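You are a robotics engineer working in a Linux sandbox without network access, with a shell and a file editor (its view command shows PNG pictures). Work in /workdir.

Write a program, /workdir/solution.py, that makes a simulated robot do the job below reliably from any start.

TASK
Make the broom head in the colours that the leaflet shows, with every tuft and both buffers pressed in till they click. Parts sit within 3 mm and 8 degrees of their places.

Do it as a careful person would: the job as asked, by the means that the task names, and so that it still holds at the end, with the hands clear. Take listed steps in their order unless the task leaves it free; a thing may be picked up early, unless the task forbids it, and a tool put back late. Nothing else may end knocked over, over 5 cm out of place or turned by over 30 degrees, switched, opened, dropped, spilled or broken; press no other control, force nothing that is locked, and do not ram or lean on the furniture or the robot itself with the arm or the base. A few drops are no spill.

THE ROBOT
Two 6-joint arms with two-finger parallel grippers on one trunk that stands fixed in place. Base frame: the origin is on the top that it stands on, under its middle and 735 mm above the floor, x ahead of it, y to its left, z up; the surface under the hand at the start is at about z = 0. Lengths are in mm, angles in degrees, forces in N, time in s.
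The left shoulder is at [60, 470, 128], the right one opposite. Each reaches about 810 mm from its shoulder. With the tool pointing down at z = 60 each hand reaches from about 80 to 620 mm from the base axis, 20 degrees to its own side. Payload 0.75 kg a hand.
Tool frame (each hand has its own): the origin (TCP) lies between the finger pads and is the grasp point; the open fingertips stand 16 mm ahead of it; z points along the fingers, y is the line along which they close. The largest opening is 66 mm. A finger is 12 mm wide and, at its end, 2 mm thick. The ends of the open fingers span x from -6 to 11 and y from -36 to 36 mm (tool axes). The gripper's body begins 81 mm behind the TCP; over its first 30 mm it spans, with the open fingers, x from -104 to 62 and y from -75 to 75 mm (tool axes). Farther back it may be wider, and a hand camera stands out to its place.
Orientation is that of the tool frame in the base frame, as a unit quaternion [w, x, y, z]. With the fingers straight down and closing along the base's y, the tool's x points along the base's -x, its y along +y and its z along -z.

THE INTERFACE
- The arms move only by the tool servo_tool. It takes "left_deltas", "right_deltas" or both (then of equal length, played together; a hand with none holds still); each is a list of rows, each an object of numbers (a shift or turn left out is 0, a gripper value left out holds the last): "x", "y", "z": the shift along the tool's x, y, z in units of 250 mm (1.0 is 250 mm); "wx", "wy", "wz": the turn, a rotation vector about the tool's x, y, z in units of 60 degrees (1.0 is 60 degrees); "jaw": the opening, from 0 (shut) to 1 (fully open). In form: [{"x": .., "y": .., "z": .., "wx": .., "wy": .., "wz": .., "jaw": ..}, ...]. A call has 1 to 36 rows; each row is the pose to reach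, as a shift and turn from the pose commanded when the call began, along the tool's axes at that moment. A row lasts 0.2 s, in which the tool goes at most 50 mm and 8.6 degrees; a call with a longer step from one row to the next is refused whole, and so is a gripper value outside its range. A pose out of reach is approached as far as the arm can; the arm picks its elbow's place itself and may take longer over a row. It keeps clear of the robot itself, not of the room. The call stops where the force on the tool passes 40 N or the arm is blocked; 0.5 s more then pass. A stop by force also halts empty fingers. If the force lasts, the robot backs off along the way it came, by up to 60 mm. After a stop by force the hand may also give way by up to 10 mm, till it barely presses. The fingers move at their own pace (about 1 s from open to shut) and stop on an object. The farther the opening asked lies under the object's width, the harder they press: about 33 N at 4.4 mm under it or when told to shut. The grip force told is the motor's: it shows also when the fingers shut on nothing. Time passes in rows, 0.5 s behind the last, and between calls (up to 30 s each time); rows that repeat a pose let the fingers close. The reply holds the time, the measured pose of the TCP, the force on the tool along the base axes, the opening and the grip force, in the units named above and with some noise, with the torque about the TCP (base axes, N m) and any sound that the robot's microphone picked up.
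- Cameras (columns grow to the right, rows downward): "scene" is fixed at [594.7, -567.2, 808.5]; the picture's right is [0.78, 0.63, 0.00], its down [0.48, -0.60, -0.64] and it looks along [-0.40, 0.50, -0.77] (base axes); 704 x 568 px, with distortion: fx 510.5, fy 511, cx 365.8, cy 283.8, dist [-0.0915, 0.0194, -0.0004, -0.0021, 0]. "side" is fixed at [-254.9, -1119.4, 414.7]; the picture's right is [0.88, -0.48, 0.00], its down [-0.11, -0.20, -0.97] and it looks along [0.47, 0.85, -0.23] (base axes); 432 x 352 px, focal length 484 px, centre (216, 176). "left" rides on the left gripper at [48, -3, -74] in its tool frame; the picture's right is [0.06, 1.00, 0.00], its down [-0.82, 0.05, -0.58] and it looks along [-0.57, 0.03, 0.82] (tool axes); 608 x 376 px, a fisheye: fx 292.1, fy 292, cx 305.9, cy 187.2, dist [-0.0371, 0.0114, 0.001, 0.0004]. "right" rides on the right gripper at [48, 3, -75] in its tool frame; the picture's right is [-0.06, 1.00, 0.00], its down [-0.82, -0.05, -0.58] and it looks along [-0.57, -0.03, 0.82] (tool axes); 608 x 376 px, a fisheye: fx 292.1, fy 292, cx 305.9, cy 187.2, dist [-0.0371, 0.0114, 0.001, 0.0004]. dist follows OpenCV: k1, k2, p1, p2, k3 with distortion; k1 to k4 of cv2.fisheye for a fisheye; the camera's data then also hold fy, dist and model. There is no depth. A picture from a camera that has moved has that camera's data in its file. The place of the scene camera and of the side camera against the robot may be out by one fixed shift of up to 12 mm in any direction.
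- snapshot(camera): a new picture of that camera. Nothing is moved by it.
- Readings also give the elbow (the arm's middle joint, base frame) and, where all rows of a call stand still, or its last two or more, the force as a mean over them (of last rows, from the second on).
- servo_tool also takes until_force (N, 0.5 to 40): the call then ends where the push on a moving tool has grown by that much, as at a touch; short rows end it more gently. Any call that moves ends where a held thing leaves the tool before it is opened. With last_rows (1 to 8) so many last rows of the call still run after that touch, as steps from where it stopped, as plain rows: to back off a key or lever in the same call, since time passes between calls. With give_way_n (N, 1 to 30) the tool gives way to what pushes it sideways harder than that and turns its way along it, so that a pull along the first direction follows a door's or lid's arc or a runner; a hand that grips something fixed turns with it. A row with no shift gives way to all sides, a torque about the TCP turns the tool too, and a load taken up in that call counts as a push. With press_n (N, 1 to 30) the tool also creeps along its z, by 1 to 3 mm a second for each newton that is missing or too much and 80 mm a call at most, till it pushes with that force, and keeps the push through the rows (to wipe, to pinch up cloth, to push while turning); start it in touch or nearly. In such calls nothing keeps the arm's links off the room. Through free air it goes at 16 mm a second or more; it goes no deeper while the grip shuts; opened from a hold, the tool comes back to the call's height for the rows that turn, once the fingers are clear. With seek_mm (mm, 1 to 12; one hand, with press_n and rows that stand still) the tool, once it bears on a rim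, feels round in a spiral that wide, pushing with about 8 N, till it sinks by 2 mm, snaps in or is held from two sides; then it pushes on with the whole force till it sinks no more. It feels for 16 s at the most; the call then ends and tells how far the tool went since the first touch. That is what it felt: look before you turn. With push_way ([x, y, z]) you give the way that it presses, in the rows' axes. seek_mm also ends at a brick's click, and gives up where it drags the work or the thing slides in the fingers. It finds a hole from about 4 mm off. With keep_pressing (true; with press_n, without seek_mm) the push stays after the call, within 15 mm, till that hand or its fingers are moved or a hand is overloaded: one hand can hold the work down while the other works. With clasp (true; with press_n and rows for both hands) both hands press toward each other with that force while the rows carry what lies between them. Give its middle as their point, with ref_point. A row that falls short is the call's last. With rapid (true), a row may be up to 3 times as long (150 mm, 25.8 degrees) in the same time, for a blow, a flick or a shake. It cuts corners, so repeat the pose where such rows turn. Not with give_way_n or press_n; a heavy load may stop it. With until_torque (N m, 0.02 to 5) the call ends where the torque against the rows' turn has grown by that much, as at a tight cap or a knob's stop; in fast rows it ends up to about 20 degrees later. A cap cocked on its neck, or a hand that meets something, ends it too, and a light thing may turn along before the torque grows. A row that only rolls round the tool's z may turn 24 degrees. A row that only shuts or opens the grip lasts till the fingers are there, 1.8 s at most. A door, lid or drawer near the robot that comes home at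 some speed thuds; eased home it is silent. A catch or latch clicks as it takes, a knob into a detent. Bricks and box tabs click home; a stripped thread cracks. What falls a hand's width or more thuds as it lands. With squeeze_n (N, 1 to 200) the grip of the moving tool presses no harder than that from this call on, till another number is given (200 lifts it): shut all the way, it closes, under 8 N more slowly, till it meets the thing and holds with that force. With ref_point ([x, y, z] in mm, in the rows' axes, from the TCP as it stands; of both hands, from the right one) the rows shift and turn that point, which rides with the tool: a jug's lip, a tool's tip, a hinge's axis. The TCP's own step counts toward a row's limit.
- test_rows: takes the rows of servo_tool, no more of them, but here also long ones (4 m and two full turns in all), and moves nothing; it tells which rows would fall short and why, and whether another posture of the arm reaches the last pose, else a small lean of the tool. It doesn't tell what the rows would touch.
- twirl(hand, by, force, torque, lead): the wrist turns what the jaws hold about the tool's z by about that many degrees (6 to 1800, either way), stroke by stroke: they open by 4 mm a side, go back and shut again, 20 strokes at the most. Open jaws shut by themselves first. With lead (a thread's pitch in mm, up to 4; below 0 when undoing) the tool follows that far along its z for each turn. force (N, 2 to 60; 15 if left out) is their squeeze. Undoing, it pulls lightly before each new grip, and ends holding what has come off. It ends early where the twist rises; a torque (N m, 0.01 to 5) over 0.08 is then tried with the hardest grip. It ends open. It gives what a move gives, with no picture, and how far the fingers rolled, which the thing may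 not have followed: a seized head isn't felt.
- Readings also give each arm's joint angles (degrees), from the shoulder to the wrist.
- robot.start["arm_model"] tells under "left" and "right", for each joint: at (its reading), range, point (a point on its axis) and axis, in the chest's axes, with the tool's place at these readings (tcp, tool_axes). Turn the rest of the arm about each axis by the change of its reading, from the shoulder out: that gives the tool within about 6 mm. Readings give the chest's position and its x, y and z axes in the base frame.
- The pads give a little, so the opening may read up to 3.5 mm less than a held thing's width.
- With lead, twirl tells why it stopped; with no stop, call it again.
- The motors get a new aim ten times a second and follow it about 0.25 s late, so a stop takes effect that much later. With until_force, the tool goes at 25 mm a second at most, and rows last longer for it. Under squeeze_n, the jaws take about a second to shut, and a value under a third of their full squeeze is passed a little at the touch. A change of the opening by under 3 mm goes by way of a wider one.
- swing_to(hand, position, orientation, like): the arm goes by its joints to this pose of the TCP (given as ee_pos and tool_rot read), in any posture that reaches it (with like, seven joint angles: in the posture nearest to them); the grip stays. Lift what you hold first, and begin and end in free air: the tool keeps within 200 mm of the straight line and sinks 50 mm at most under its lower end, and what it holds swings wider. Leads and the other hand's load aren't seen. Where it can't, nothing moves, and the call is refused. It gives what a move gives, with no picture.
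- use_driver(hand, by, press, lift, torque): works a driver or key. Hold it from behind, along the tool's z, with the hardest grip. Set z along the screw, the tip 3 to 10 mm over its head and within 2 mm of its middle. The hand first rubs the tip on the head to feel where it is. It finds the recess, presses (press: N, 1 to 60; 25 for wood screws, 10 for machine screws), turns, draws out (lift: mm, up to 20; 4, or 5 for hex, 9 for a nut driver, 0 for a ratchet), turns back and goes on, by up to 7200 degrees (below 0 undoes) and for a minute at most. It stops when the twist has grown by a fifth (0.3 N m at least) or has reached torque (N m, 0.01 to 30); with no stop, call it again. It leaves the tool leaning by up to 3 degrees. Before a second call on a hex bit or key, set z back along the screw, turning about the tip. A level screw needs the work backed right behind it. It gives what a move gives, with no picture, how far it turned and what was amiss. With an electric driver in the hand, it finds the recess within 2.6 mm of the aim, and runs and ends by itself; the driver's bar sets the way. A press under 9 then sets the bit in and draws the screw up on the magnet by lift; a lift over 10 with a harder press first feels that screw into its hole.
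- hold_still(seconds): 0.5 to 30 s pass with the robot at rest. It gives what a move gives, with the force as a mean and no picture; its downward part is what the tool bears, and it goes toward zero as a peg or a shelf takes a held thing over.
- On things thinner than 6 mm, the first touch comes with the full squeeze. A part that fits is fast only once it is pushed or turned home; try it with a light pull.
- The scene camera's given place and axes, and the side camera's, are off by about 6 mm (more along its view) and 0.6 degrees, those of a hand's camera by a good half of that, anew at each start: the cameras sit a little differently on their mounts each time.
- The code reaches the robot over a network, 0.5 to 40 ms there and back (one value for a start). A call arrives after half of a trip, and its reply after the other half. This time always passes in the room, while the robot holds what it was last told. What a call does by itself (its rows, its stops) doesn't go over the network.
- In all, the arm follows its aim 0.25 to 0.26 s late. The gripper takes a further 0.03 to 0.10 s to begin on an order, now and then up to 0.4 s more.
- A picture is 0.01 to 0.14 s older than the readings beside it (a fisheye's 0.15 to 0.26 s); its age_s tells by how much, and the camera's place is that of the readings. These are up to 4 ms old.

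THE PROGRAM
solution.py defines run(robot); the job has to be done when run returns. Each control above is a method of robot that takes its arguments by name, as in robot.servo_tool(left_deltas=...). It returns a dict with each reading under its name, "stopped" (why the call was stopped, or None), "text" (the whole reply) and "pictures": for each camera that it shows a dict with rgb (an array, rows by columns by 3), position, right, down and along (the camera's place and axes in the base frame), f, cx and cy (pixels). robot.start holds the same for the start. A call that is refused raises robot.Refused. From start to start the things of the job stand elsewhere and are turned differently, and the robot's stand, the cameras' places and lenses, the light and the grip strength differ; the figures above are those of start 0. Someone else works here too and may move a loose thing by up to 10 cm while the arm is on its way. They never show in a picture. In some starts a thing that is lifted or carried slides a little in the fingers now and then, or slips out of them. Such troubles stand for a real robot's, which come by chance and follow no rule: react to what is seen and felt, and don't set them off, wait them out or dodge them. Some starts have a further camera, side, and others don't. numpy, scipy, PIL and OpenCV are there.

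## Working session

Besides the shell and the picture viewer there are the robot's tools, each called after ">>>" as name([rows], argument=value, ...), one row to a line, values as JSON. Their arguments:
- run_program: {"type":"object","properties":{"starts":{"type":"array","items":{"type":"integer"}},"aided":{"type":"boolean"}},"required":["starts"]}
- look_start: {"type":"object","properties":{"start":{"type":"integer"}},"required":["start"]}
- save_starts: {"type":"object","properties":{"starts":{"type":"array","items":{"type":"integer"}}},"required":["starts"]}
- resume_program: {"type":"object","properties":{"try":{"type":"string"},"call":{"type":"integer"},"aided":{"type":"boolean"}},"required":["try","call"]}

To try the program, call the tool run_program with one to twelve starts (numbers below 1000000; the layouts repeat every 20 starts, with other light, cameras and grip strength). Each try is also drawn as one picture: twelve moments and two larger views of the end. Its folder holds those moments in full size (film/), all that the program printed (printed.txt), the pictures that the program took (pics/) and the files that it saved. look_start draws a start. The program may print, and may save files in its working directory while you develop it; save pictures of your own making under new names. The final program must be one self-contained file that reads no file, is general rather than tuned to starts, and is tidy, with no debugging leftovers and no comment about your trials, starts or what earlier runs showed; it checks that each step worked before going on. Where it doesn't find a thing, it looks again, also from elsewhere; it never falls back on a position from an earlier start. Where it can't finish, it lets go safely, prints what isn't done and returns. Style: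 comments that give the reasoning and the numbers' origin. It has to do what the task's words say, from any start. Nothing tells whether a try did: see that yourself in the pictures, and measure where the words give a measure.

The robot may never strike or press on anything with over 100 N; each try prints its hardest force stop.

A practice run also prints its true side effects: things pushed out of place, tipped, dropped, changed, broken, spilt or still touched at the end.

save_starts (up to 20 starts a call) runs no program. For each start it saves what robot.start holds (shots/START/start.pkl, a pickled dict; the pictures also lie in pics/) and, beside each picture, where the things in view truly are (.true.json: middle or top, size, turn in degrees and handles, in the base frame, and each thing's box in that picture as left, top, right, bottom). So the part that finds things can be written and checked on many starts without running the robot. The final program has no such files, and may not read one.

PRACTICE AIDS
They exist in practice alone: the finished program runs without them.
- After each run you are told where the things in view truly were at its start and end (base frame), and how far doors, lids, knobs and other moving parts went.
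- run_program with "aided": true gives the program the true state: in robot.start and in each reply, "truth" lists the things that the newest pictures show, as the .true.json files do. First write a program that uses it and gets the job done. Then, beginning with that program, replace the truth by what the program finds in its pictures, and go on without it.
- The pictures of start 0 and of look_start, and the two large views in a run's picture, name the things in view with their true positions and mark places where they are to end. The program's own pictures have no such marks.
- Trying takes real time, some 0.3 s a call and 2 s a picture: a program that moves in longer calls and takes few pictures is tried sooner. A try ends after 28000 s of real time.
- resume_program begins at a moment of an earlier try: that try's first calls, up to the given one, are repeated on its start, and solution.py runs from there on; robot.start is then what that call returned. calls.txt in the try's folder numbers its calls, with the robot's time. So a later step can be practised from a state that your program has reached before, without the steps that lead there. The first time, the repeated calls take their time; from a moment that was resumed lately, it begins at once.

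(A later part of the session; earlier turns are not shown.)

```bash
cd /workdir && cat src/a_head.py src/b_arm.py
```

```text
import copy
import math
from functools import cached_property, lru_cache
from operator import itemgetter

import cv2
import numpy as np
from scipy import ndimage
from scipy.optimize import least_squares
from scipy.spatial.transform import Rotation

first = itemgetter(0)
UP = np.array([0.0, 0.0, 1.0])
DOWN = np.diag([-1.0, 1.0, -1.0])       # the tool pointing down, closing along the base's y

# The work, in mm, as the hand cameras measure it.
KINDS = "cream", "golden", "dark", "buffer"
MAT_Z, RACK_Z, STEP_Z, STOCK_Z = 12.0, 24.0, 22.0, 36.0
HOLE_R, HOLE_DEPTH = 6.7, 14.0
STOCK_HOLES = np.array([(42.0 * row, 40.0 * col) for row in (0.5, -0.5) for col in range(-3, 4)])
PINS, PIN_TOP = np.array([(0.0, -163.0), (0.0, 163.0)]), 37.0
RACK_HOLES = np.array([(-30.0, 60.0 * k - 90) for k in range(4)] + [(30.0, 60.0 * k - 60) for k in range(3)])


class Trouble(Exception):
    """A step did not work."""


def unit(v):
    return np.asarray(v, float) / (np.linalg.norm(v) + 1e-12)


def turn(rotvec):
    """The matrix of a rotation vector in degrees."""
    return cv2.Rodrigues(np.radians(np.asarray(rotvec, float)))[0]


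def rotvec(matrix):
    return Rotation.from_matrix(matrix).as_rotvec(degrees=True)


def rx(a):
    return turn([a, 0, 0])


def ry(a):
    return turn([0, a, 0])


def rz(a):
    return turn([0, 0, a])


def shortest_turn(a, b):
    """The matrix that turns one unit vector into another."""
    normal = np.cross(a, b)
    return turn(unit(normal) * math.degrees(math.atan2(np.linalg.norm(normal), a @ b)))


def heading(v):
    return math.degrees(math.atan2(v[1], v[0]))


def attitude(yaw, lean=0.0):
    """The tool pointing down with its camera looking toward yaw, the fingers leaning that way by lean."""
    return rz(yaw) @ ry(-lean) @ DOWN


class Arm:
    """One arm: its kinematics, what its readings are off by, and moves that allow for its friction.

    Joint angles here are the six of a plain elbow arm with a ball wrist. A pose is a true one,
    that is, corrected by self.error, unless it is called read or commanded.
    """

    WRIST_TO_TOOL = np.array([[0, 0, 1.0], [0, 1, 0], [-1, 0, 0]])
    # A joint comes to rest this many degrees short of its command, whichever way it last went.
    FRICTION = np.array([0.28, 0.65, 0.5, 0.15, 0.15, 0.35])
    STIFFNESS = np.array([400, 230, 340, 60, 100, 30.0])        # N m per radian of lag, from force and lag
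    # The ranges of robot.start["arm_model"] less a margin; elbow and wrist also keep 20 degrees from straight.
    MID_RANGE, HALF_RANGE = np.array([0, -80, 89, 0, 70.5, 0]), np.array([150, 66, 69, 160, 50.5, 165])

    def __init__(self, robot, name):
        self.robot, self.name = robot, name
        self.side = 1 if name == "left" else -1
        model = robot.start["arm_model"][name]
        points = np.array(model["point"])
        self.shoulder = robot.start["chest position"] + points[1] @ np.array(robot.start["chest axes"])
        self.links = np.linalg.norm(np.diff([points[1], points[3], points[5], model["tcp"]], axis=0), axis=1)
        # Six joint zeros, the camera's shift and turn on its mount, two joints' flex, the shoulder's shift.
        self.error = np.zeros(17)
        self.board_colour = np.float32([150, 135, 105])     # as this arm's camera last saw it
        self.clicks = 0
        self.read(robot.start)
        self.command = self.read_pose

    def read(self, reply):
        w, x, y, z = reply[self.name + "_tool_rot"]
        self.read_pose = np.array(reply[self.name + "_ee_pos"]), Rotation.from_quat([x, y, z, w]).as_matrix()
        self.q = self.ik(*self.read_pose)
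        self.gap = reply[self.name + "_finger_gap"]
        self.force = np.array(reply[self.name + "_contact_force"])
        self.clicks += "snap" in str(reply.get("heard"))

    def chain(self, q):
        """Elbow, wrist, TCP and the tool's axes at these joint angles."""
        upper = rz(q[0]) @ ry(q[1])
        fore = upper @ ry(q[2])
        hand = fore @ rx(q[3]) @ ry(q[4]) @ rx(q[5])
        elbow = self.shoulder + upper[:, 0] * self.links[0]
        wrist = elbow + fore[:, 0] * self.links[1]
        return elbow, wrist, wrist + hand[:, 0] * self.links[2], hand @ self.WRIST_TO_TOOL

    def fk(self, q):
        return self.chain(q)[2:]

    def ik(self, p, axes):
        """Elbow-up joint angles for a pose; beyond reach, those of the stretched arm."""
        a, b, c = self.links
        w = p - axes[:, 2] * c - self.shoulder
        r, d = math.hypot(w[0], w[1]), np.linalg.norm(w)
        upper = math.atan2(w[2], r) + math.acos(min(1.0, (d * d + a * a - b * b) / (2 * d * a)))
        fore = math.atan2(w[2] - a * math.sin(upper), r - a * math.cos(upper))
        m = (rz(heading(w)) @ ry(-math.degrees(fore))).T @ axes @ self.WRIST_TO_TOOL.T
        wrist = math.atan2(m[1, 0], -m[2, 0]), math.acos(np.clip(m[0, 0], -1, 1)), math.atan2(m[0, 1], m[0, 2])
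        return np.r_[heading(w), np.degrees([-upper, upper - fore, *wrist])]

    def offsets(self, q, error):
        """True joint angles less read ones: fixed zeros, and flex that grows with the lever of the load."""
        lever = math.cos(math.radians(q[1])), math.cos(math.radians(q[1] + q[2] + q[4]))
        return error[:6] + [0, error[12] * lever[0], 0, 0, error[13] * lever[1], 0]

    def true_pose(self, q, error):
        p, axes = self.fk(q + self.offsets(q, error))
        return p + error[14:], axes

    @property
    def pose(self):
        return self.true_pose(self.q, self.error)

    def where(self, point):
        """The place of a point that rides with the tool."""
        p, axes = self.pose
        return p + axes @ point

    def levers(self, q, point):
        """How far such a point goes for a degree of each joint, as columns."""
        places = [p + axes @ point for p, axes in map(self.fk, q + 0.01 * np.eye(7, 6))]
        return (np.array(places[:6]) - places[6]).T / 0.01

    @staticmethod
    def sag(q):
        """Command less angle in the middle of each joint's friction: the arm's weight draws it down."""
        return np.array([0, -0.4 - 1.2 * math.cos(math.radians(q[1])), -0.65, 0, 0, 0])

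    def aim(self, p, axes):
        """The joint readings at which the tool truly has this pose."""
        q = self.ik(p - self.error[14:], axes)
        return q - self.offsets(q, self.error)

    def strain(self, p, axes):
        """0 with all joints in mid-range, 1 or more with one some degrees from its limit or from straight."""
        return np.abs((self.aim(p, axes) - self.MID_RANGE) / self.HALF_RANGE).max()

    def within_reach(self, p, axes):
        """This pose, drawn toward the shoulder as far as the elbow needs to stay bent."""
        inward = unit((self.shoulder - p) * [1, 1, 0])
        for _ in range(60):
            if self.aim(p, axes)[2] >= self.MID_RANGE[2] - self.HALF_RANGE[2]:
                break
            p = p + 3 * inward
        return p, axes

    def call(self, control, **arguments):
        try:
            reply = control(**arguments)
        except self.robot.Refused as refusal:
            raise Trouble(f"the {self.name} arm's move was refused ({refusal})") from None
        self.read(reply)
        if reply["stopped"]:
            self.command = self.read_pose
            raise Trouble(f"the {self.name} arm was {reply['stopped']}")

    def servo(self, poses, jaw=None):
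        """Play commanded poses as rows, in as many calls as they need; jaw is the opening in mm."""
        poses = self.in_small_steps(poses)
        while poses:
            p0, axes0 = self.command
            rows = []
            for p, axes in poses[:36]:
                spin = rotvec(axes0.T @ axes)
                if rows and np.linalg.norm(spin) > 160:
                    break
                row = dict(zip(("x", "y", "z", "wx", "wy", "wz"), np.r_[axes0.T @ (p - p0) / 250, spin / 60].tolist()))
                if jaw is not None:
                    row["jaw"] = jaw / 66
                rows.append(row)
            self.call(self.robot.servo_tool, **{self.name + "_deltas": rows})
            self.command, poses = poses[len(rows) - 1], poses[len(rows):]

    def move(self, *waypoints, jaw=None, step=35.0):
        """Go in straight lines through true poses (p, axes), by about step mm a row."""
        path, q0, p0 = [], self.q, self.pose[0]
        for p, axes in waypoints:
            q1 = self.aim(p, axes)
            spin = abs(q1[1] + q1[2] + q1[4] - q0[1] - q0[2] - q0[4]) + abs(q1[3] - q0[3]) + abs(q1[0] - q1[5] - q0[0] + q0[5])
            n = max(1, math.ceil(max(np.linalg.norm(p - p0) / step, spin / 6.5)))
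            for t in np.arange(1, n + 1) / n:
                # Blending the joints turns the hand the way that its wrist can go.
                path.append(self.aim(p0 + t * (p - p0), self.true_pose(q0 + t * (q1 - q0), self.error)[1]))
            q0, p0 = q1, np.asarray(p, float)
        before, lead = self.q, self.ik(*self.command) - self.q - self.sag(self.q)
        poses = []
        for q in path:
            # Each joint's command leads by its friction; a joint that has hardly to move keeps its lead.
            share = np.minimum(1, np.abs(q - before) / 0.12)
            lead = np.clip(lead + share * (np.sign(q - before) * self.FRICTION - lead), -self.FRICTION, self.FRICTION)
            poses.append(self.fk(q + self.sag(q) + lead))
            before = q
        self.servo(poses + poses[-1:], jaw)

    def in_small_steps(self, poses):
        """Split steps that are longer than a row may be (50 mm, 8.6 degrees)."""
        out, (p0, axes0) = [], self.command
        for p, axes in poses:
            spin = rotvec(axes0.T @ axes)
            n = max(1, math.ceil(max(np.linalg.norm(p - p0) / 48, np.linalg.norm(spin) / 8.3)))
            out += [(p0 + (p - p0) * k / n, axes0 @ turn(spin * k / n)) for k in range(1, n + 1)]
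            p0, axes0 = p, axes
        return out

    def bends(self, q, point, shift):
        """The turns of the elbow and of the wrist's two bends that shift a point of the tool by so much."""
        return np.r_[0, 0, np.linalg.solve(self.levers(q, point)[:, 2:5], shift), 0]

    def hover(self, p, axes, point, height):
        """Come straight down to where lower() starts from, if it is to pass this pose after height mm."""
        q = self.aim(p, axes)
        start = self.true_pose(q + self.bends(q, point, height * UP), self.error)
        self.move(self.within_reach(np.r_[p[:2], max(self.pose[0][2], start[0][2])], axes), start, step=12)

    def lower(self, point, goal, free=0.0):
        """Take a point of the tool down to goal by steps, till it is there, sticks or clicks; gives the height left.

        Friction leaves the first two joints a slack of 5 to 12 mm at the tool, so they stay as they
        are. Each step is commanded from where the joints are, which bounds the push at a touch. Till
        free mm over the goal nothing can be touched, and what the steps miss by is learnt. A roll out
        and back, which swings the point by 1.4 mm at the most, halves the scatter of a step.
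        """
        trim, stalls, clicks = np.zeros(6), 0, self.clicks
        roll = np.r_[0, 0, 0, 0, 0, 80 / max(20, math.hypot(*point[:2]))]
        for _ in range(50):
            now = self.where(point)
            left = now[2] - goal[2]
            if left < 0.8 or stalls == 3 or self.clicks > clicks:
                break
            by = self.bends(self.q, point, np.r_[(goal - now)[:2], -min(left, 2.5) - 0.8 * stalls])
            moving = np.abs(by) > 0.07
            lead = np.where(moving, self.sag(self.q) + np.sign(by) * self.FRICTION + trim, self.ik(*self.command) - self.q)
            aim = self.q + by
            self.servo([self.fk(aim + lead + roll), self.fk(aim + lead)])
            if left > free + 2.5:
                trim += 0.5 * moving * (aim - self.q)
            stalls = stalls + 1 if now[2] - self.where(point)[2] < 0.7 else 0
        return self.where(point)[2] - goal[2]

    def grip(self, opening):
        self.servo([self.command] * 3, opening)

    def push(self, point, force):
        """Stay here, and bear down with a point of the tool by so many N, as far as friction lets it be known.

        A command that only lay deeper would also push sideways, as the joints give unequally.
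        """
        torques = -force * np.degrees(self.levers(self.q, point)[2]) / 1000
        self.servo([self.fk(self.q + self.sag(self.q) + np.degrees(torques / self.STIFFNESS))] * 2)

    def swing(self, p, axes):
        """Go by the joints. As the pose is an absolute one, the command is known again afterwards."""
        q = self.aim(p, axes)
        p, axes = self.fk(q + self.sag(q))
        x, y, z, w = Rotation.from_matrix(axes).as_quat().tolist()
        like = np.array([-self.side * q[0], q[1] + 78.8, 0, q[2] + 11.2, -self.side * q[3], q[4], -self.side * q[5]])
        self.call(self.robot.swing_to, hand=self.name, position=p.tolist(), orientation=[w, x, y, z], like=like.tolist())
        self.command = p, axes

    def look(self):
        """A picture is up to 0.26 s old, so the arm first stands still."""
        self.read(self.robot.hold_still(seconds=0.5))
        return View(self, self.robot.snapshot(camera=self.name)["pictures"][self.name])
```

```bash
cd /workdir && cat src/g_job.py
```

```text
# Poses for the left hand's camera, mirrored for the right: x from the stock, y, z, yaw and lean.
FIRST_LOOKS = (215, 20, 215), (215, -40, 240), (250, 80, 240), (180, 20, 260), (290, 20, 260)
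CALIBRATION_LOOKS = (0, 30, 150, -50, 0), (-20, 60, 150, -30, 20), (10, 60, 170, 50, -10), (70, 200, 200, 0, 0), (100, 260, 170, -20, 10)
STATIONS = ((45, 40, 220, 0), (95, 100, 220, 0), (45, 160, 220, 0), (45, 220, 220, -45), (145, 220, 220, -45),
            (145, 220, 220, 0), (65, 230, 220, 0), (95, 280, 220, 45), (195, 280, 220, 45), (195, 280, 220, 90),
            (45, 340, 220, 0), (45, 460, 220, 0), (145, 400, 270, -90), (245, 400, 270, -90))


class Job:
    def __init__(self, robot):
        self.arms = [Arm(robot, "left"), Arm(robot, "right")]
        self.calibration = Calibration(self.arms)
        self.bench = self.planner = None
        self.seats, self.placed, self.loose = [], [], []
        self.silent = []        # seats whose part is in and was pressed, but gave no click
        self.busy = None        # the arm that is over the work
        self.held = None        # what it holds, in its tool's frame
        self.views = []         # pictures of the loose parts as they are now

    # Moving about

    @staticmethod
    def parked(arm):
        return np.array([300, 450 * arm.side, 280.0]), attitude(0)

    def use(self, arm):
        """Only one arm is over the work at a time."""
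        if self.busy not in (None, arm):
            self.travel(self.busy, *self.parked(self.busy))
        self.busy = arm

    def travel(self, arm, p, axes, jaw=None):
        """Rise, cross above the tufts and come down to a pose. Long ways and turns keep well short of the leaflet."""
        self.use(arm)
        height = CARRY if self.held and self.held.is_tuft else OVER
        way = [(np.r_[at[:2], max(at[2], height)], turned) for at, turned in (arm.pose, (p, axes))]
        (start, start_axes), short = way[0], self.calibration.stock.place[0] + 140 if self.calibration.stock else np.inf
        if max(start[0], p[0]) > short and (math.dist(start[:2], p[:2]) > 100 or np.linalg.norm(rotvec(start_axes.T @ axes)) > 20):
            way[1:1] = [(np.r_[min(at[0], short), at[1:]], turned) for at, turned in way]
        arm.move(*[arm.within_reach(*pose) for pose in way + [(p, axes)]], jaw=jaw)

    @staticmethod
    def rise(arm, z=OVER):
        p, axes = arm.pose
        arm.move(arm.within_reach(np.r_[p[:2], max(p[2], z)], axes), step=25)

    # Looking

    def calibrate(self, arm):
        """Find the stock, then see it and a rack from several sides."""
        for x, y, z in FIRST_LOOKS:
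            self.travel(arm, np.array([x, arm.side * y, z], float), attitude(0))
            if self.calibration.add(arm.look()):
                break
        else:
            raise Trouble("the stock is not to be seen")
        x0, y0 = self.calibration.stock.place[:2]
        for x, y, z, yaw, lean in CALIBRATION_LOOKS:
            arm.move((np.array([x0 + x, y0 + arm.side * y, z]), attitude(arm.side * yaw, lean)))
            self.views.append(arm.look())
            self.calibration.add(self.views[-1])

    def survey(self, arm, nth=0):
        """Pictures of an arm's half of the bench; each further round is taken from other places."""
        shift, spin = ((0, 0, 0), 0) if nth % 2 == 0 else ((-30, 35, -30), -20)
        views = []
        for station in STATIONS:
            p = (np.add(station[:3], shift) + [self.calibration.stock.place[0], 0, 0]) * [1, arm.side, 1]
            pose = p, attitude(arm.side * (station[3] + spin), -20)
            arm.move(pose) if views else self.travel(arm, *pose, jaw=66)
            views.append(arm.look())
        return views

    def get_to_know_the_bench(self):
        for arm in self.arms:
            arm.swing(*self.parked(arm))
        for arm in self.arms:
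            self.calibrate(arm)
            for view in self.survey(arm):
                self.views.append(view)
                self.calibration.add(view, refit=False)
            self.calibration.fit()
        self.bench = Bench(self.calibration.stock, self.arms)
        self.planner = Planner(self.bench, self.arms)
        for view in self.views:
            view.place(view.arm.error)
            self.bench.interpret(view)
        for nth in range(1, 4):
            self.bench.find_sheet(self.views)
            kinds = self.bench.read_leaflet(self.views)
            if kinds:
                break
            self.views += [self.bench.interpret(view) for arm in self.arms for view in self.survey(arm, nth)]
        else:
            raise Trouble("the leaflet could not be read")
        self.seats = [Part(kind, seat) for kind, seat in zip(kinds, self.bench.seats)]
        self.seats += [Part("buffer", self.bench.stock.at([*pin, STEP_Z - STOCK_Z])) for pin in PINS]
        self.take_stock(0.55)

    def empty_seats(self, kind):
        return [seat for seat in self.seats if seat.kind == kind and seat not in self.placed]

    def missing(self):
        return {kind: len(self.empty_seats(kind)) - sum(part.kind == kind for part in self.loose) for kind in KINDS}

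    def others(self, part=None):
        return [other for other in self.placed + self.loose if other is not part]

    def take_stock(self, least):
        """Forget the loose parts that the pictures no longer show in their places, and search them for the missing."""
        def still_there(part):
            views = [view for view in views_of(self.views, part, 5) if np.linalg.norm(view.eye - part.foot) < 380]
            return len(views) < 3 or (fit_upright(views, part) if part.upright else fit_free(views, part, self.bench)) > 0.6

        self.loose = list(filter(still_there, self.loose))
        if any(self.missing().values()):
            self.loose += Search(self.views, self.bench, self.others()).parts(self.missing(), least)

    def search(self, nth):
        """Look for what is missing: on the side of the arm that last worked, then on the other.

        Clutter matches a part by up to 0.7, so a poor match is believed only when there is nowhere else to look.
        """
        self.views = self.views[-len(STATIONS):]
        for arm, least in zip(sorted(self.arms, key=lambda arm: arm is not self.busy), (0.75, 0.55)):
            self.views += [self.bench.interpret(view) for view in self.survey(arm, nth)]
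            self.take_stock(least)
            if not any(self.missing().values()):
                return

    def inspect(self, arm, part, axes):
        """Measure a part again from just above, as it may have rolled or been moved."""
        # The fingers hide nothing that lies 14 degrees from their direction, seen from the camera.
        sight, camera = axes @ ry(-14)[:, 2], axes @ [48, 0, -74]
        p = part.middle - camera - sight * (part.middle[2] - camera[2] - OVER) / sight[2]
        stands, self.views = part.is_tuft and part.upright, []
        for aside in (0,) if stands else (-30, 30):     # only two views tell how a part is tilted
            self.travel(arm, p + aside * axes[:, 1] * [1, 1, 0], axes, jaw=opening_for(part))
            self.views.append(self.bench.interpret(arm.look()))
        level, tilted = copy.copy(part), copy.copy(part)
        fits = [(fit_upright(self.views, level, 12) + 0.1, level)] if part.upright else []      # the likelier pose
        if not stands:
            views = [without(view, self.others(part)) for view in self.views]
            fits += [(fit_free(views, tilted, self.bench), tilted), *fit_lying(views, self.bench, part.kind, part.middle)]
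        quality, found = max(fits, key=first)
        if quality < 0.6:
            self.loose.remove(part)
            raise Trouble(f"the {part.kind} part is no longer where it was")
        part.foot, part.axis, self.views = found.foot, found.axis, []

    def look_over(self):
        """See from above that every seat still has its part, and count those that do not as empty."""
        views = []
        for arm in sorted(self.arms, key=lambda arm: arm is not self.busy):
            for y in (35, 125):
                self.travel(arm, self.bench.stock.at([60, arm.side * y, 150]), attitude(0, -20), jaw=66)
                views.append(self.bench.interpret(arm.look()))
        for seat in self.seats:
            view = min(views, key=lambda view: math.dist(view.eye[:2], seat.foot[:2]))
            top = seat.at(seat.length) + ring(12) * 0.7 * seat.radius(seat.length)
            if view.sample(view.evidence[KINDS.index(seat.kind)], top).mean() < 255 / 4:
                self.placed.remove(seat)

    # Handling

    def pick(self, arm, part, grasp, pose):
        p, axes = pose
        self.travel(arm, np.r_[p[:2], OVER], axes)
        self.loose.remove(part)
        arm.hover(p, axes, TCP, 10)
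        if arm.lower(TCP, p) > 3:
            raise Trouble(f"something is in the fingers' way to the {part.kind} part")
        taken = part.into(*arm.pose)
        arm.grip(0)
        if not -7 < arm.gap - 2 * part.radius(part.length) < 2:     # the pads give, so the opening reads too small
            raise Trouble(f"the fingers did not close on the {part.kind} part")
        self.held = Part(part.kind, taken.foot * [1, 0, 1], unit(taken.axis * [1, 0, 1]))       # the pads centre it

    def see_held(self, arm):
        """Measure how the part sits in the hand; it may have slid."""
        view = self.bench.interpret(arm.look())
        for spread in (1, 2.5) if arm.gap > 5 else ():
            part = self.held.out_of(*view.tool)
            if fit_held(view, part, spread) > 0.6:
                self.held = part.into(*view.tool)
                return view
        raise Trouble(f"the {self.held.kind} part is not properly in the hand")

    def drift(self, view, place):
        """How far from their reckoned places this view shows the holes around place."""
        rims = self.bench.seats * [1, 1, 0] + self.bench.height(self.bench.seats)[:, None] * UP
        pixels = find_holes(view)
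        shifts = [seen - rim for rim in rims if math.dist(rim[:2], place.foot[:2]) < 65
                  for seen in view.on_plane(pixels, rim[2]) if math.dist(seen, rim) < 6]
        return np.median(shifts, axis=0) if shifts else np.zeros(3)

    def bring_over(self, arm, place):
        """Carry the held part over place. Gives the tool's attitude there, and where the last view shows place."""
        # A tuft is first seen higher up: one that has swung in the fingers must not go down between the others.
        for height in (CARRY, OVER) if place.is_tuft else (OVER,):
            cost, pose = self.planner.best_pose(arm, self.held, place, self.others(), letting_go=True)
            if cost == np.inf:
                raise Trouble(f"no room for the hand with the {place.kind} part")
            self.travel(arm, np.r_[pose[0][:2], height], pose[1])
            view = self.see_held(arm)
        return pose[1], place.foot + self.drift(view, place)

    def put(self, arm, place):
        """Bring the held part to place. In a seat it has to click; a stand only has to take it."""
        is_seat, clicks = place in self.seats, arm.clicks
        rim = PIN_TOP if is_seat and not place.is_tuft else self.bench.height(place.foot)
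        depth = max(0, rim - place.foot[2])
        # After a second miss the aim goes round a circle, as a part finds its way from 1.5 mm off.
        for aside in [0 * UP] * 2 + list(2.2 * ring(6)):
            axes, goal = self.bring_over(arm, place)
            goal, foot = goal + aside, self.held.foot
            arm.hover(*aligned(self.held, Part(place.kind, goal + depth / 2 * UP, place.axis), axes), foot, depth / 2 + 14)
            if arm.lower(foot, goal, depth + 1) < max(depth - 4, 4):
                break
            arm.push(foot, 0)       # it stands on the rim
            self.rise(arm)
        else:
            raise Trouble(f"the {place.kind} part would not go in")
        if is_seat:
            self.press(arm, foot, clicks)
        # From here on it is never pulled: the stock is light, and would come out of its cradle.
        self.let_go(arm)
        if is_seat and arm.clicks > clicks:
            self.placed.append(place)
        else:
            self.loose.append(Part(place.kind, place.foot, place.axis))

    @staticmethod
    def press(arm, point, clicks):
        """Press harder and harder till one more click is heard; it takes 3 to 11 N."""
        for force in (6, 10, 15, 20, 25):
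            if arm.clicks == clicks:
                arm.push(point, force)

    def let_go(self, arm):
        """The joints' load comes off first, or the hand would jump; 2 N remain so as not to pull."""
        arm.push(self.held.foot, 2)
        arm.grip(opening_for(self.held, letting_go=True))
        self.held = None
        self.rise(arm)

    def poke(self, arm, part, seat, axes):
        """Press a part that is in its seat home with the shut fingertips."""
        top, clicks = seat.at(seat.length), arm.clicks
        p = top - axes @ FINGERTIPS
        self.travel(arm, np.r_[p[:2], OVER + 10], axes, jaw=0)
        arm.hover(p, axes, FINGERTIPS, 24)
        arm.lower(FINGERTIPS, top, 16)
        self.press(arm, FINGERTIPS, clicks)
        arm.push(FINGERTIPS, 0)
        self.rise(arm)
        self.loose.remove(part)
        self.placed.append(seat)
        if arm.clicks == clicks:
            self.silent.append(seat)

    def set_down(self, arm):
        """Get rid of the held part: at a stand or, failing that, by touch on the clearest spot of the board."""
        others = self.others()
        stands = [(self.planner.best_pose(arm, self.held, stand, others, True)[0] + 3 * (not stand.upright), stand)
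                  for stand in self.planner.stands(self.held.kind) if self.planner.is_free(stand, others)]
        try:
            self.put(arm, min(stands, key=first)[1])
        except Trouble:
            if self.held and arm.gap > 5:
                spots = [stand.foot for stand in self.planner.stands("buffer") if arm.strain(stand.foot + CARRY * UP, DOWN) < 1]
                spot = max(spots, key=lambda spot: min(other.distance(spot) for other in others + self.seats))
                self.travel(arm, spot + 90 * UP, DOWN)
                arm.lower(TCP, spot + 20 * UP, 70)
                self.let_go(arm)
            self.held = None

    def recover(self):
        """After a trouble: get the hand up and empty."""
        arm = self.busy
        if arm.gap < 5:
            self.held = None
        elif not self.held:
            arm.grip(min(arm.gap + 6, 66))
        self.rise(arm, CARRY)
        if self.held:
            self.set_down(arm)

    # The job

    def next_move(self, kind):
        """(part, arm, grasp, the tool's attitude, place) for the next leg of a part of this kind to its seat."""
        # The outermost part goes first, which leaves the ones that both arms reach for the last seats.
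        parts = sorted((part for part in self.loose if part.kind == kind), key=lambda part: -abs(self.bench.stock.local(part.foot)[1]))
        seats = self.empty_seats(kind)
        ways = [(part, [seat], 0) for part in parts for seat in seats if part.sits_in(seat)]
        ways += [(part, seats, relays) for relays in range(4) for part in parts]
        # Failing those, what is close to such a part or seat is moved out of the way.
        ways += [(other, [stand for stand in self.planner.stands(other.kind) if math.dist(stand.middle, other.middle) > 100], 0)
                 for other in self.loose if any(0 < math.dist(other.middle, blocked.middle) < 90 for blocked in parts + seats)]
        for part, goals, relays in ways if parts else ():
            move = self.planner.next_move(part, goals, self.others(part), relays)
            if move:
                _, arm, grasp, (_, axes), place = move
                return part, arm, grasp, axes, place
        raise Trouble(f"no {kind} part is found that can be brought to a seat")

    def step(self, kind):
        part, arm, grasp, axes, place = self.next_move(kind)
        if place in self.seats and part.sits_in(place):
            self.poke(arm, part, place, axes)
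            return
        self.inspect(arm, part, axes)
        _, pose = self.planner.best_pose(arm, grasp.held, part, self.others(part))
        if pose:        # else it lies otherwise than was thought, and the next step plans anew
            self.pick(arm, part, grasp, pose)
            self.put(arm, place)

    def work(self):
        """The leaflet's order is that of KINDS. A start takes 16 to 30 steps and hardly more than two troubles."""
        troubles = 0
        for _ in range(90):
            try:
                if len(self.placed) == len(self.seats):
                    self.look_over()
                kinds = [kind for kind in KINDS if self.empty_seats(kind)]
                if not kinds:
                    return
                self.step(kinds[0])
            except Trouble as trouble:
                troubles += 1
                if troubles > 10:
                    raise
                print(f"Trying again: {trouble}")
                self.recover()
                self.search(troubles - 1)
        raise Trouble("too many steps led nowhere")

    def report(self):
        if not self.seats:
            print("Not done: no part was set.")
        for kind in KINDS:
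            if self.empty_seats(kind):
                print(f"Not done: {len(self.empty_seats(kind))} {kind} part(s) are not set.")
        for seat in self.silent:
            print(f"Not sure: the {seat.kind} part at {seat.foot[:2].round()} was pressed, but gave no click.")
        if self.seats and len(self.placed) == len(self.seats) and not self.silent:
            print("Done: all tufts and both buffers clicked home.")


def run(robot):
    job = Job(robot)
    try:
        job.get_to_know_the_bench()
        job.work()
    except Trouble as trouble:
        print(f"Stopped: {trouble}")
    try:
        if job.held:
            job.recover()
        job.use(None)
    except Trouble as trouble:
        print(f"The hand is not clear: {trouble}")
    job.report()
```

```bash
cd /workdir && cat src/c_view.py src/d_fit.py
```

```text
class View:
    """A picture of a hand's fisheye camera, with the camera's true pose."""

    def __init__(self, arm, picture):
        self.arm, self.q, self.gap = arm, arm.q, arm.gap
        self.rgb = picture["rgb"]
        self.focal = np.array([picture["f"], picture["fy"]])
        self.middle = np.array([picture["cx"], picture["cy"]])
        self.dist = np.r_[picture["dist"][::-1], 1.0]
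        p, axes = arm.read_pose
        given = np.array([picture["right"], picture["down"], picture["along"]]).T
        self.mount = axes.T @ (picture["position"] - p), axes.T @ Rotation.from_matrix(given).as_matrix()
        self.holes = np.zeros((0, 2))       # pixels of the middles of holes
        self.named = []                     # (plate, which of its holes, their pixels)
        self.board_colour = self.evidence = None        # see Bench.interpret
        self.place(arm.error)

    def place(self, error):
        self.tool = p, axes = self.arm.true_pose(self.q, error)
        self.eye = p + axes @ (self.mount[0] + error[6:9])
        self.axes = axes @ turn(error[9:12]) @ self.mount[1]

    @cached_property
    def clear(self):
        """1 where the picture shows the scene, 0 on the fingers and outside the lens's circle."""
        mask = np.zeros(self.rgb.shape[:2], np.uint8)
        cv2.circle(mask, self.middle.astype(int), int(1.04 * self.focal[0]), 1, -1)
        corners = np.array([(x, y + self.gap / 2, z) for z, xs, ys in ((16, (-1, 10), (0, 2)), (-62, (-22, 33), (0, 36)))
                            for x in xs for y in ys])
        share = np.linspace(0, 1, 6)[:, None, None, None]
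        edges = (share * corners[:, None] + (1 - share) * corners).reshape(-1, 3)
        for side in (1, -1):
            pixels = self.project(self.tool[0] + (edges * [1, side, 1]) @ self.tool[1].T)
            cv2.fillConvexPoly(mask, cv2.convexHull(pixels.astype(np.int32)), 0)
        return cv2.erode(mask, np.ones((7, 7)))

    def project(self, points):
        x = (np.asarray(points, float) - self.eye) @ self.axes
        r = np.hypot(x[..., 0], x[..., 1]) + 1e-9
        angle = np.minimum(np.arctan2(r, x[..., 2]), 1.6)
        return self.middle + self.focal * x[..., :2] * (angle * np.polyval(self.dist, angle ** 2) / r)[..., None]

    def rays(self, pixels):
        x = (np.asarray(pixels, float) - self.middle) / self.focal
        bent = np.linalg.norm(x, axis=-1, keepdims=True) + 1e-9
        angle = bent
        for _ in range(6):
            angle = bent / np.polyval(self.dist, angle ** 2)
        return np.concatenate([x * np.sin(angle) / bent, np.cos(angle)], axis=-1) @ self.axes.T

    def on_plane(self, pixels, z):
        rays = self.rays(pixels)
        return self.eye + rays * (z - self.eye[2]) / rays[..., 2:]

    @lru_cache(16)
    def tones(self, blur):
        """The logs of brightness and (weighted up) of two hues."""
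        r, g, b = np.log(smooth(self.rgb, blur) + 15).transpose(2, 0, 1)
        return np.dstack([(r + g + b) / 3, 1.5 * (b - r), 1.5 * (g - r)])

    def sample(self, image, points):
        return self.at(image, self.project(points))

    @staticmethod
    def at(image, pixels):
        """The image at pixels of any shape; 0 outside it."""
        flat = pixels.reshape(-1, 2).astype(np.float32)
        padded = np.concatenate([flat, np.zeros((-len(flat) % 512, 2), np.float32)]).reshape(-1, 512, 2)
        out = cv2.remap(image, padded, None, cv2.INTER_LINEAR).reshape((-1,) + image.shape[2:])
        return out[:len(flat)].reshape(pixels.shape[:-1] + image.shape[2:]).astype(np.float32)


def smooth(image, blur):
    return cv2.GaussianBlur(image.astype(np.float32), (0, 0), blur)


def level_grid(xs, ys, z):
    x, y = np.meshgrid(xs, ys, indexing="ij")
    return np.stack([x, y, np.full(x.shape, float(z))], axis=-1)


def ring(n):
    angles = np.arange(n) * 2 * np.pi / n
    return np.c_[np.cos(angles), np.sin(angles), np.zeros(n)]


def fit_rim(view, image, centre, radius, span=3.0):
    """Fit a level circle that is dark inside. Gives its centre, its radius and the share of its rim seen."""
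    spokes, radii = ring(32), np.arange(radius - span, radius + span + 0.01, 0.2)
    basis, centre = np.c_[spokes[:, :2], np.ones(32)], np.array(centre, float)
    for _ in range(3):
        profiles = view.sample(image, centre + spokes[:, None] * radii[:, None])
        found = radii[ndimage.gaussian_filter1d(profiles, 1.5, axis=1, order=1).argmax(axis=1)]
        weight = np.ones(32)
        for _ in range(5):
            fit = np.linalg.lstsq(basis * weight[:, None], found * weight, rcond=None)[0]
            weight = 1 / np.hypot(1, (found - basis @ fit) / 0.4)
        centre[:2] += fit[:2]
    return centre, fit[2], np.mean(np.abs(found - basis @ fit) < 0.6)


def find_holes(view, z=30.0):
    """Pixels of the middles of all holes in full view: dark discs of a hole's size in a lighter surface."""
    red = smooth(view.rgb[..., 0], 0.6)       # both woods are lightest in red
    grid = level_grid(np.arange(120.0, 500), np.arange(-500.0, 500), z)
    flat = np.log(view.sample(red, grid) + 8)
    r = np.hypot(*np.mgrid[-12:13, -12:13])
    inside = cv2.filter2D(flat, -1, ((r < 5) / np.sum(r < 5)).astype(np.float32))
    around = cv2.erode(smooth(flat, 1), ((r > 9.5) & (r < 11)).astype(np.uint8))
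    score = around - inside
    pixels = []
    for i, j in np.argwhere((score == ndimage.maximum_filter(score, 15)) & (score > 0.2)):
        centre, radius, seen = fit_rim(view, red, grid[i, j], HOLE_R)
        if seen > 0.8 and abs(radius - HOLE_R) < 1.4:
            pixels.append(view.project(centre))
    return np.array(pixels).reshape(-1, 2)


class Plate:
    """The stock or a rack: a level pattern of holes at (x, y, z, yaw)."""

    def __init__(self, pattern, place):
        self.pattern, self.place = pattern, np.array(place, float)

    def at(self, local):
        """Base frame of points given in the plate's own frame."""
        return self.place[:3] + np.asarray(local, float) @ rz(self.place[3]).T

    def local(self, points):
        return (points - self.place[:3]) @ rz(self.place[3])

    @property
    def holes(self):
        return self.at(np.c_[self.pattern, np.zeros(len(self.pattern))])


def match_pattern(points, pattern, yaws, near=None, within=0.0):
    """The (x, y, yaw) that lays most of the pattern on the points, and the pairs (point, hole) that it makes."""
    best = 0.0, None, None
    for yaw in yaws:
        turned = pattern @ rz(yaw)[:2, :2].T
        shifts = (points[:, None] - turned).reshape(-1, 2)
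        if near is not None:
            shifts = shifts[np.linalg.norm(shifts - near, axis=1) < within]
        if len(shifts):
            apart = np.linalg.norm(points[None, :, None] - turned - shifts[:, None, None], axis=3)
            scores = np.exp(-(apart.min(axis=1) / 7) ** 2).sum(axis=1)
            k = scores.argmax()
            if scores[k] > best[0]:
                best = scores[k], (*shifts[k], yaw), apart[k]
    if best[1] is None:
        return None, np.zeros((0, 2), int)
    return best[1], np.argwhere((best[2] < 11) & (best[2] == best[2].min(axis=0)))


class Calibration:
    """Fits the arms' errors and the plates' places to all the holes that the hand cameras have seen.

    The readings are some degrees off, but nearly all of that is a fixed zero in each joint and the
    camera's seat on its mount, and pictures of the known hole patterns from several sides fix those.
    """

    # What each term of Arm.error is expected to be, after the robot's description.
    SPREAD = np.array([2.0] * 6 + [3.0] * 3 + [0.35] * 3 + [0.3, 0.3] + [2.0, 3.0, 4.0])

    def __init__(self, arms):
        self.arms, self.views, self.stock, self.racks = arms, [], None, []

    @property
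    def plates(self):
        return [self.stock] + self.racks

    def add(self, view, refit=True):
        """Name the holes in a view and use them. Gives the number of the stock's holes among them."""
        view.holes = left = find_holes(view)
        known = any(v.arm is view.arm for v in self.views)
        if self.stock is None:
            place, pairs = match_pattern(view.on_plane(left, STOCK_Z)[:, :2], STOCK_HOLES, range(-30, 31, 2))
            if len(set(pairs[:, 1] % 7)) < 7 or len(pairs) < 11:    # short of that, it might be a column off
                return 0
            self.stock = Plate(STOCK_HOLES, (*place[:2], STOCK_Z, place[2]))
        for plate in self.plates:
            points = view.on_plane(left, plate.place[2])[:, :2]
            yaws = plate.place[3] + (np.arange(-4, 5, 2) if known else np.arange(-10, 11, 2))
            _, pairs = match_pattern(points, plate.pattern, yaws, plate.place[:2], 18 if known else 60)
            if not known and plate is self.stock and (len(set(pairs[:, 1] % 7)) < 7 or len(pairs) < 11):
                return 0
            if len(pairs) >= 2 and (known or plate is self.stock):
                view.named.append((plate, pairs[:, 1], left[pairs[:, 0]]))
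                left = np.delete(left, pairs[:, 0], axis=0)
        if known and len(self.racks) < 2:
            points = view.on_plane(left, RACK_Z)[:, :2]
            place, pairs = match_pattern(points, RACK_HOLES, self.stock.place[3] + np.arange(-4, 5, 2))
            if len(pairs) >= 6 and all(np.linalg.norm(r.place[:2] - place[:2]) > 150 for r in self.plates):
                self.racks.append(Plate(RACK_HOLES, (*place[:2], RACK_Z, place[2])))
                view.named.append((self.racks[-1], pairs[:, 1], left[pairs[:, 0]]))
        if view.named:
            self.views.append(view)
            if refit:
                self.fit()
        return sum(len(which) for plate, which, _ in view.named if plate is self.stock)

    def fit(self):
        def misfit(values):
            for arm, error in zip(self.arms, values[:34].reshape(2, -1)):
                arm.error = error
            for plate, place in zip(self.plates, values[34:].reshape(-1, 3)):
                plate.place[[0, 1, 3]] = place      # heights are reckoned from the plates
            holes = {plate: plate.holes for plate in self.plates}
            out = []
            for view in self.views:
                view.place(view.arm.error)
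                seen = view.project(np.concatenate([holes[plate][which] for plate, which, _ in view.named]))
                miss = (seen - np.concatenate([pixels for _, _, pixels in view.named])).ravel() / 0.4
                out.append(miss / (1 + miss ** 2) ** 0.3)       # a wrongly named hole counts for little
            out += [arm.error / self.SPREAD for arm in self.arms]
            return np.concatenate(out)

        start = np.concatenate([arm.error for arm in self.arms] + [plate.place[[0, 1, 3]] for plate in self.plates])
        misfit(least_squares(misfit, start, x_scale="jac", max_nfev=15, ftol=1e-4).x)


# A tuft from the tip of its peg up: peg, metal ferrule, cone of bristles. A buffer is a disc with a bore.
PEG_R, PEG_LENGTH, FERRULE_R, FERRULE_TO, HEAD_R, HEAD_TO, TUFT_LENGTH = 5.7, 13.5, 7.8, 22.0, 12.3, 78.0, 80.0
TAPER = (HEAD_R - FERRULE_R) / (HEAD_TO - FERRULE_TO)
BUFFER_R, BUFFER_HEIGHT, BORE_R = 17.15, 16.0, 4.1
STRETCH = np.linspace(-1, 1, 5)         # an outline is made of stretches of five points


def ramp(x, zero, one):
    return np.clip((x - zero) / (one - zero), 0, 1)


def cone_radius(h):
    return FERRULE_R + TAPER * (h - FERRULE_TO)


SECTIONS = np.array([(2, PEG_R), (PEG_LENGTH, FERRULE_R)] + [(h, cone_radius(h)) for h in np.linspace(FERRULE_TO, HEAD_TO, 7)])


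def outline_table(rims, flanks):
    """Stretches of a round part's outline as rows of (h, r, angle, side, then what they count for).

    Angles go round the axis from the side that faces the eye. The last five numbers: weight as a
    colour edge seen end-on and from the side, the same as a silhouette, and the side that metal is on.
    """
    rows = [(h, r, a + 0.33 * STRETCH, 0, *use) for h, r, angles, use in rims for a in angles]
    rows += [(h, r, 0, side, *use) for h, r, use in flanks for side in (-1, 1)]
    return np.array([np.broadcast_arrays(*row, STRETCH)[:-1] for row in rows]).transpose(1, 0, 2)


NEAR, FAR, ROUND = (-0.8, 0, 0.8), (2.2, 3.14, 4.08), np.arange(8) * np.pi / 4
TUFT_OUTLINE = outline_table(
    [(0, PEG_R, NEAR, (0, 0.4, 0, 0, 0)),
     (PEG_LENGTH, FERRULE_R, NEAR, (0, 2, 0, 0, 1)), (FERRULE_TO, FERRULE_R, NEAR, (0, 2, 0, 0, -1)),
     (HEAD_TO, HEAD_R, NEAR, (0.7, 0.5, 1, 0, 0)), (HEAD_TO + 1, HEAD_R, FAR, (0.7, 0.7, 1, 1, 0))],
    [(6 + 4 * STRETCH, PEG_R, (0, 0.4, 0, 0, 0))]
    + [(h + 5 * STRETCH, cone_radius(h + 5 * STRETCH), (0, 1, 0, 1, 0)) for h in (29, 42, 55, 68)])
BUFFER_OUTLINE = outline_table(
    [(BUFFER_HEIGHT, BORE_R, ROUND, (1, 1, 0, 0, 0)), (BUFFER_HEIGHT, BUFFER_R, FAR, (1, 1, 1, 1, 0)),
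     (0, BUFFER_R, NEAR, (1, 1, 1, 1, 0))],
    [(8 + 7 * STRETCH, BUFFER_R, (0, 1, 0, 1, 0))])


class Part:
    """A tuft or a buffer: the middle of its underside (foot) and the way its axis points from there."""

    def __init__(self, kind, foot, axis=UP):
        self.kind, self.foot, self.axis = kind, np.array(foot, float), np.array(axis, float)
        self.is_tuft = kind != "buffer"
        self.length = TUFT_LENGTH if self.is_tuft else BUFFER_HEIGHT

    @property
    def upright(self):
        return self.axis[2] > 0.97

    @property
    def middle(self):
        return self.at(self.length / 2)

    def at(self, h):
        return self.foot + np.multiply.outer(h, self.axis)

    def radius(self, h):
        return cone_radius(np.clip(h, FERRULE_TO, TUFT_LENGTH)) if self.is_tuft else BUFFER_R

    def sits_in(self, seat):
        return self.upright and math.dist(self.foot[:2], seat.foot[:2]) < 4

    def out_of(self, p, axes):
        """From the frame of a tool with this pose into the base frame."""
        return Part(self.kind, p + axes @ self.foot, axes @ self.axis)

    def into(self, p, axes):
        return Part(self.kind, (self.foot - p) @ axes, self.axis @ axes)

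    def distance(self, points):
        """From points to the part's surface; below 0 inside."""
        h = (points - self.foot) @ self.axis
        across = np.linalg.norm(points - self.at(h), axis=-1) - self.radius(h)
        along = np.abs(h - self.length / 2) - self.length / 2
        return np.hypot(np.maximum(across, 0), np.maximum(along, 0)) + np.minimum(np.maximum(across, along), 0)


def outline_match(view, kind, feet, axes, blur, held=False):
    """For each of many poses of a part: how much of its outline the view bears out, and of how much.

    An outline counts where colour changes across it in one sense all along a stretch, where the
    part's own kind ends at it, and where the ferrule makes it bluer on one side (lighter or darker).
    """
    h, r, angle, side, *use = BUFFER_OUTLINE if kind == "buffer" else TUFT_OUTLINE
    edge_end_on, edge_side, shape_end_on, shape_side, metal = (x[:, 0] for x in use)
    up = np.sum((view.eye - feet) * axes, axis=1, keepdims=True)
    front = view.eye - feet - up * axes
    away = np.linalg.norm(front, axis=1, keepdims=True) + 1e-9
    front /= away
    # A cone's flanks are seen where the line of sight grazes it; from near its axis its head hides them.
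    reach = BUFFER_R + 0 * up if kind == "buffer" else cone_radius(up)
    angle = (angle + side * np.arccos(np.clip(reach / away, -1, 1))[..., None])[..., None]
    sideways = ramp(away / np.maximum(up, 1e-9), 0.17, 0.32)
    feet, axes, front = (x[:, None, None] for x in (feet, axes, front))
    centres = feet + h[..., None] * axes
    pixels = view.project(centres + r[..., None] * (np.cos(angle) * front + np.sin(angle) * np.cross(axes, front)))
    normal = np.gradient(pixels, axis=2)[..., ::-1] * [1, -1]
    normal /= np.linalg.norm(normal, axis=-1, keepdims=True) + 1e-9
    tones = view.tones(blur)
    change = (view.at(tones, pixels + normal) - view.at(tones, pixels - normal)).mean(axis=2) * blur / 2
    bluer = change @ [0, 1, 0.3]
    step = np.where(metal, metal * bluer * (1 + 0.5 * np.abs(change[..., 0]) / (np.abs(bluer) + 0.015)), np.linalg.norm(change, axis=-1))
    edge = step / (np.abs(step) + 0.12)
    # The silhouette is tested 2 mm to either side of the outline.
    middle = feet + axes * (BUFFER_HEIGHT / 2 if kind == "buffer" else 55)
    outward = np.sign(np.sum((pixels - view.project(middle)) * normal, axis=-1, keepdims=True)) * normal
    outward *= 2 * blur * view.focal[0] / np.linalg.norm(centres - view.eye, axis=-1, keepdims=True)
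    own = view.evidence[KINDS.index(kind)]
    shape = (view.at(own, pixels - outward) - view.at(own, pixels + outward)).mean(axis=2) / 255
    seen = 1.0 if held else view.at(view.clear, pixels).min(axis=2)
    edge_weight = seen * (edge_end_on + sideways * (edge_side - edge_end_on))
    shape_weight = seen * (shape_end_on + sideways * (shape_side - shape_end_on)) * 0.6
    return np.sum(edge * edge_weight + shape * shape_weight, axis=1), np.sum(edge_weight + shape_weight, axis=1)


def match(views, kind, feet, axes, blur, held=False):
    """For each pose, how well the views bear out its outline: about 1 for a true one, little where little is seen."""
    feet, axes = np.broadcast_arrays(np.atleast_2d(feet), np.atleast_2d(axes))
    found, sought = np.sum([outline_match(view, kind, feet, axes, blur, held) for view in views], axis=0)
    return found / (sought + 4) / (0.36 if kind == "cream" else 0.55)     # cream has faint edges on the board


def climb(score, start, steps, rounds):
    """Pattern search with a score that takes many rows at once: the best arguments near start."""
    best, steps = np.array(start, float), np.array(steps, float)
    one = np.concatenate([np.eye(len(best)), -np.eye(len(best))])
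    moves = np.unique(np.concatenate([one, (one[:, None] + one).reshape(-1, len(best))]), axis=0)
    moves = moves[np.argsort(np.abs(moves).sum(axis=1))]        # a tie goes to standing still
    for _ in range(rounds):
        for _ in range(8):
            k = score(best + moves * steps).argmax()
            if k == 0:
                break
            best = best + moves[k] * steps
        steps /= 2
    return best


def square(reach, step):
    return level_grid(*[np.arange(-reach, reach + 0.01, step)] * 2, 0).reshape(-1, 3)


def fit_upright(views, part, reach=6.0):
    """Slide an upright part to where it matches best, and give that match."""
    feet = part.foot + square(reach, 1.5)
    foot = feet[match(views, part.kind, feet, UP, 1.4).argmax()]
    xy = climb(lambda v: match(views, part.kind, np.c_[v, np.full(len(v), foot[2])], UP, 0.8), foot[:2], [0.6] * 2, 3)
    part.foot, part.axis = np.r_[xy, foot[2]], UP
    return match(views, part.kind, part.foot, UP, 0.8)[0]


def bend(part, across, v):
    """Poses near the part's: rows of v move its two ends along two ways across it, and all of it lengthwise."""
    low, high = (16, HEAD_TO) if part.is_tuft else (-24, BUFFER_HEIGHT)
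    top = part.at(high) + v[:, :2] @ across
    axes = top - part.at(low) - v[:, 2:4] @ across
    axes /= np.linalg.norm(axes, axis=1, keepdims=True)
    return top - (high - v[:, 4:]) * axes, axes


def fit_free(views, part, bench):
    """Move and turn a part that lies or leans to where it matches best and is borne, and give that match."""
    side = unit(np.cross(part.axis, [0.01, 0, 1]))
    across = np.array([side, np.cross(side, part.axis)])

    def score(v, blur):
        poses = bend(part, across, v)
        return match(views, part.kind, *poses, blur) - bench.unrest(part.kind, *poses)

    v = np.zeros(5)
    for blur, step, rounds in ((2.0, 2.5, 1), (1.4, 1.2, 1), (0.8, 0.6, 2)):
        v = climb(lambda v: score(v, blur), v, [step] * 5, rounds)
    quality, (feet, axes) = score(v[None], 0.8)[0], bend(part, across, v[None])
    part.foot, part.axis = feet[0] + np.clip(-bench.clearances(part.kind, feet, axes).min(), 0, 3) * UP, axes[0]
    return quality


def fit_held(view, part, spread=1.0):
    """Move a part that is about there in the hand to where the view shows it, and give the match.

    One view tells little about depth. So the part is taken to sit within the usual mm of where it was
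    gripped, and only a much better match may put it far from there, as after a slide or a knock.
    """
    closing = view.tool[1][:, 1]
    across = np.array([np.cross(closing, part.axis), closing])
    usual = np.array([1, 1.2, 2, 3, 3] if part.is_tuft else [2.5, 1.2, 2.5, 1.2, 2])
    possible = spread * np.array([10, 2.5, 18, 8, 8] if part.is_tuft else [10, 2.5, 12, 3, 6])

    def score(v, blur):
        return match([view], part.kind, *bend(part, across, v), blur, held=True) - 0.04 * np.log1p((v / usual) ** 2).sum(axis=1)

    v = np.zeros(5)
    for moved in ([0, 2], [0, 4], [2, 3], [0, 4]):      # two numbers at a time, over all that is possible
        trials = np.tile(v, (169, 1))
        trials[:, moved] += square(1, 1 / 6)[:, :2] * possible[moved]
        v = trials[score(trials, 2.0).argmax()]
    for blur, step, rounds in ((1.6, 1.0, 1), (1.0, 0.5, 3)):
        v = climb(lambda v: score(v, blur), v, [step] * 5, rounds)
    (part.foot,), (part.axis,) = bend(part, across, v[None])
    return match([view], part.kind, part.foot, part.axis, 1.0, held=True)[0]
```

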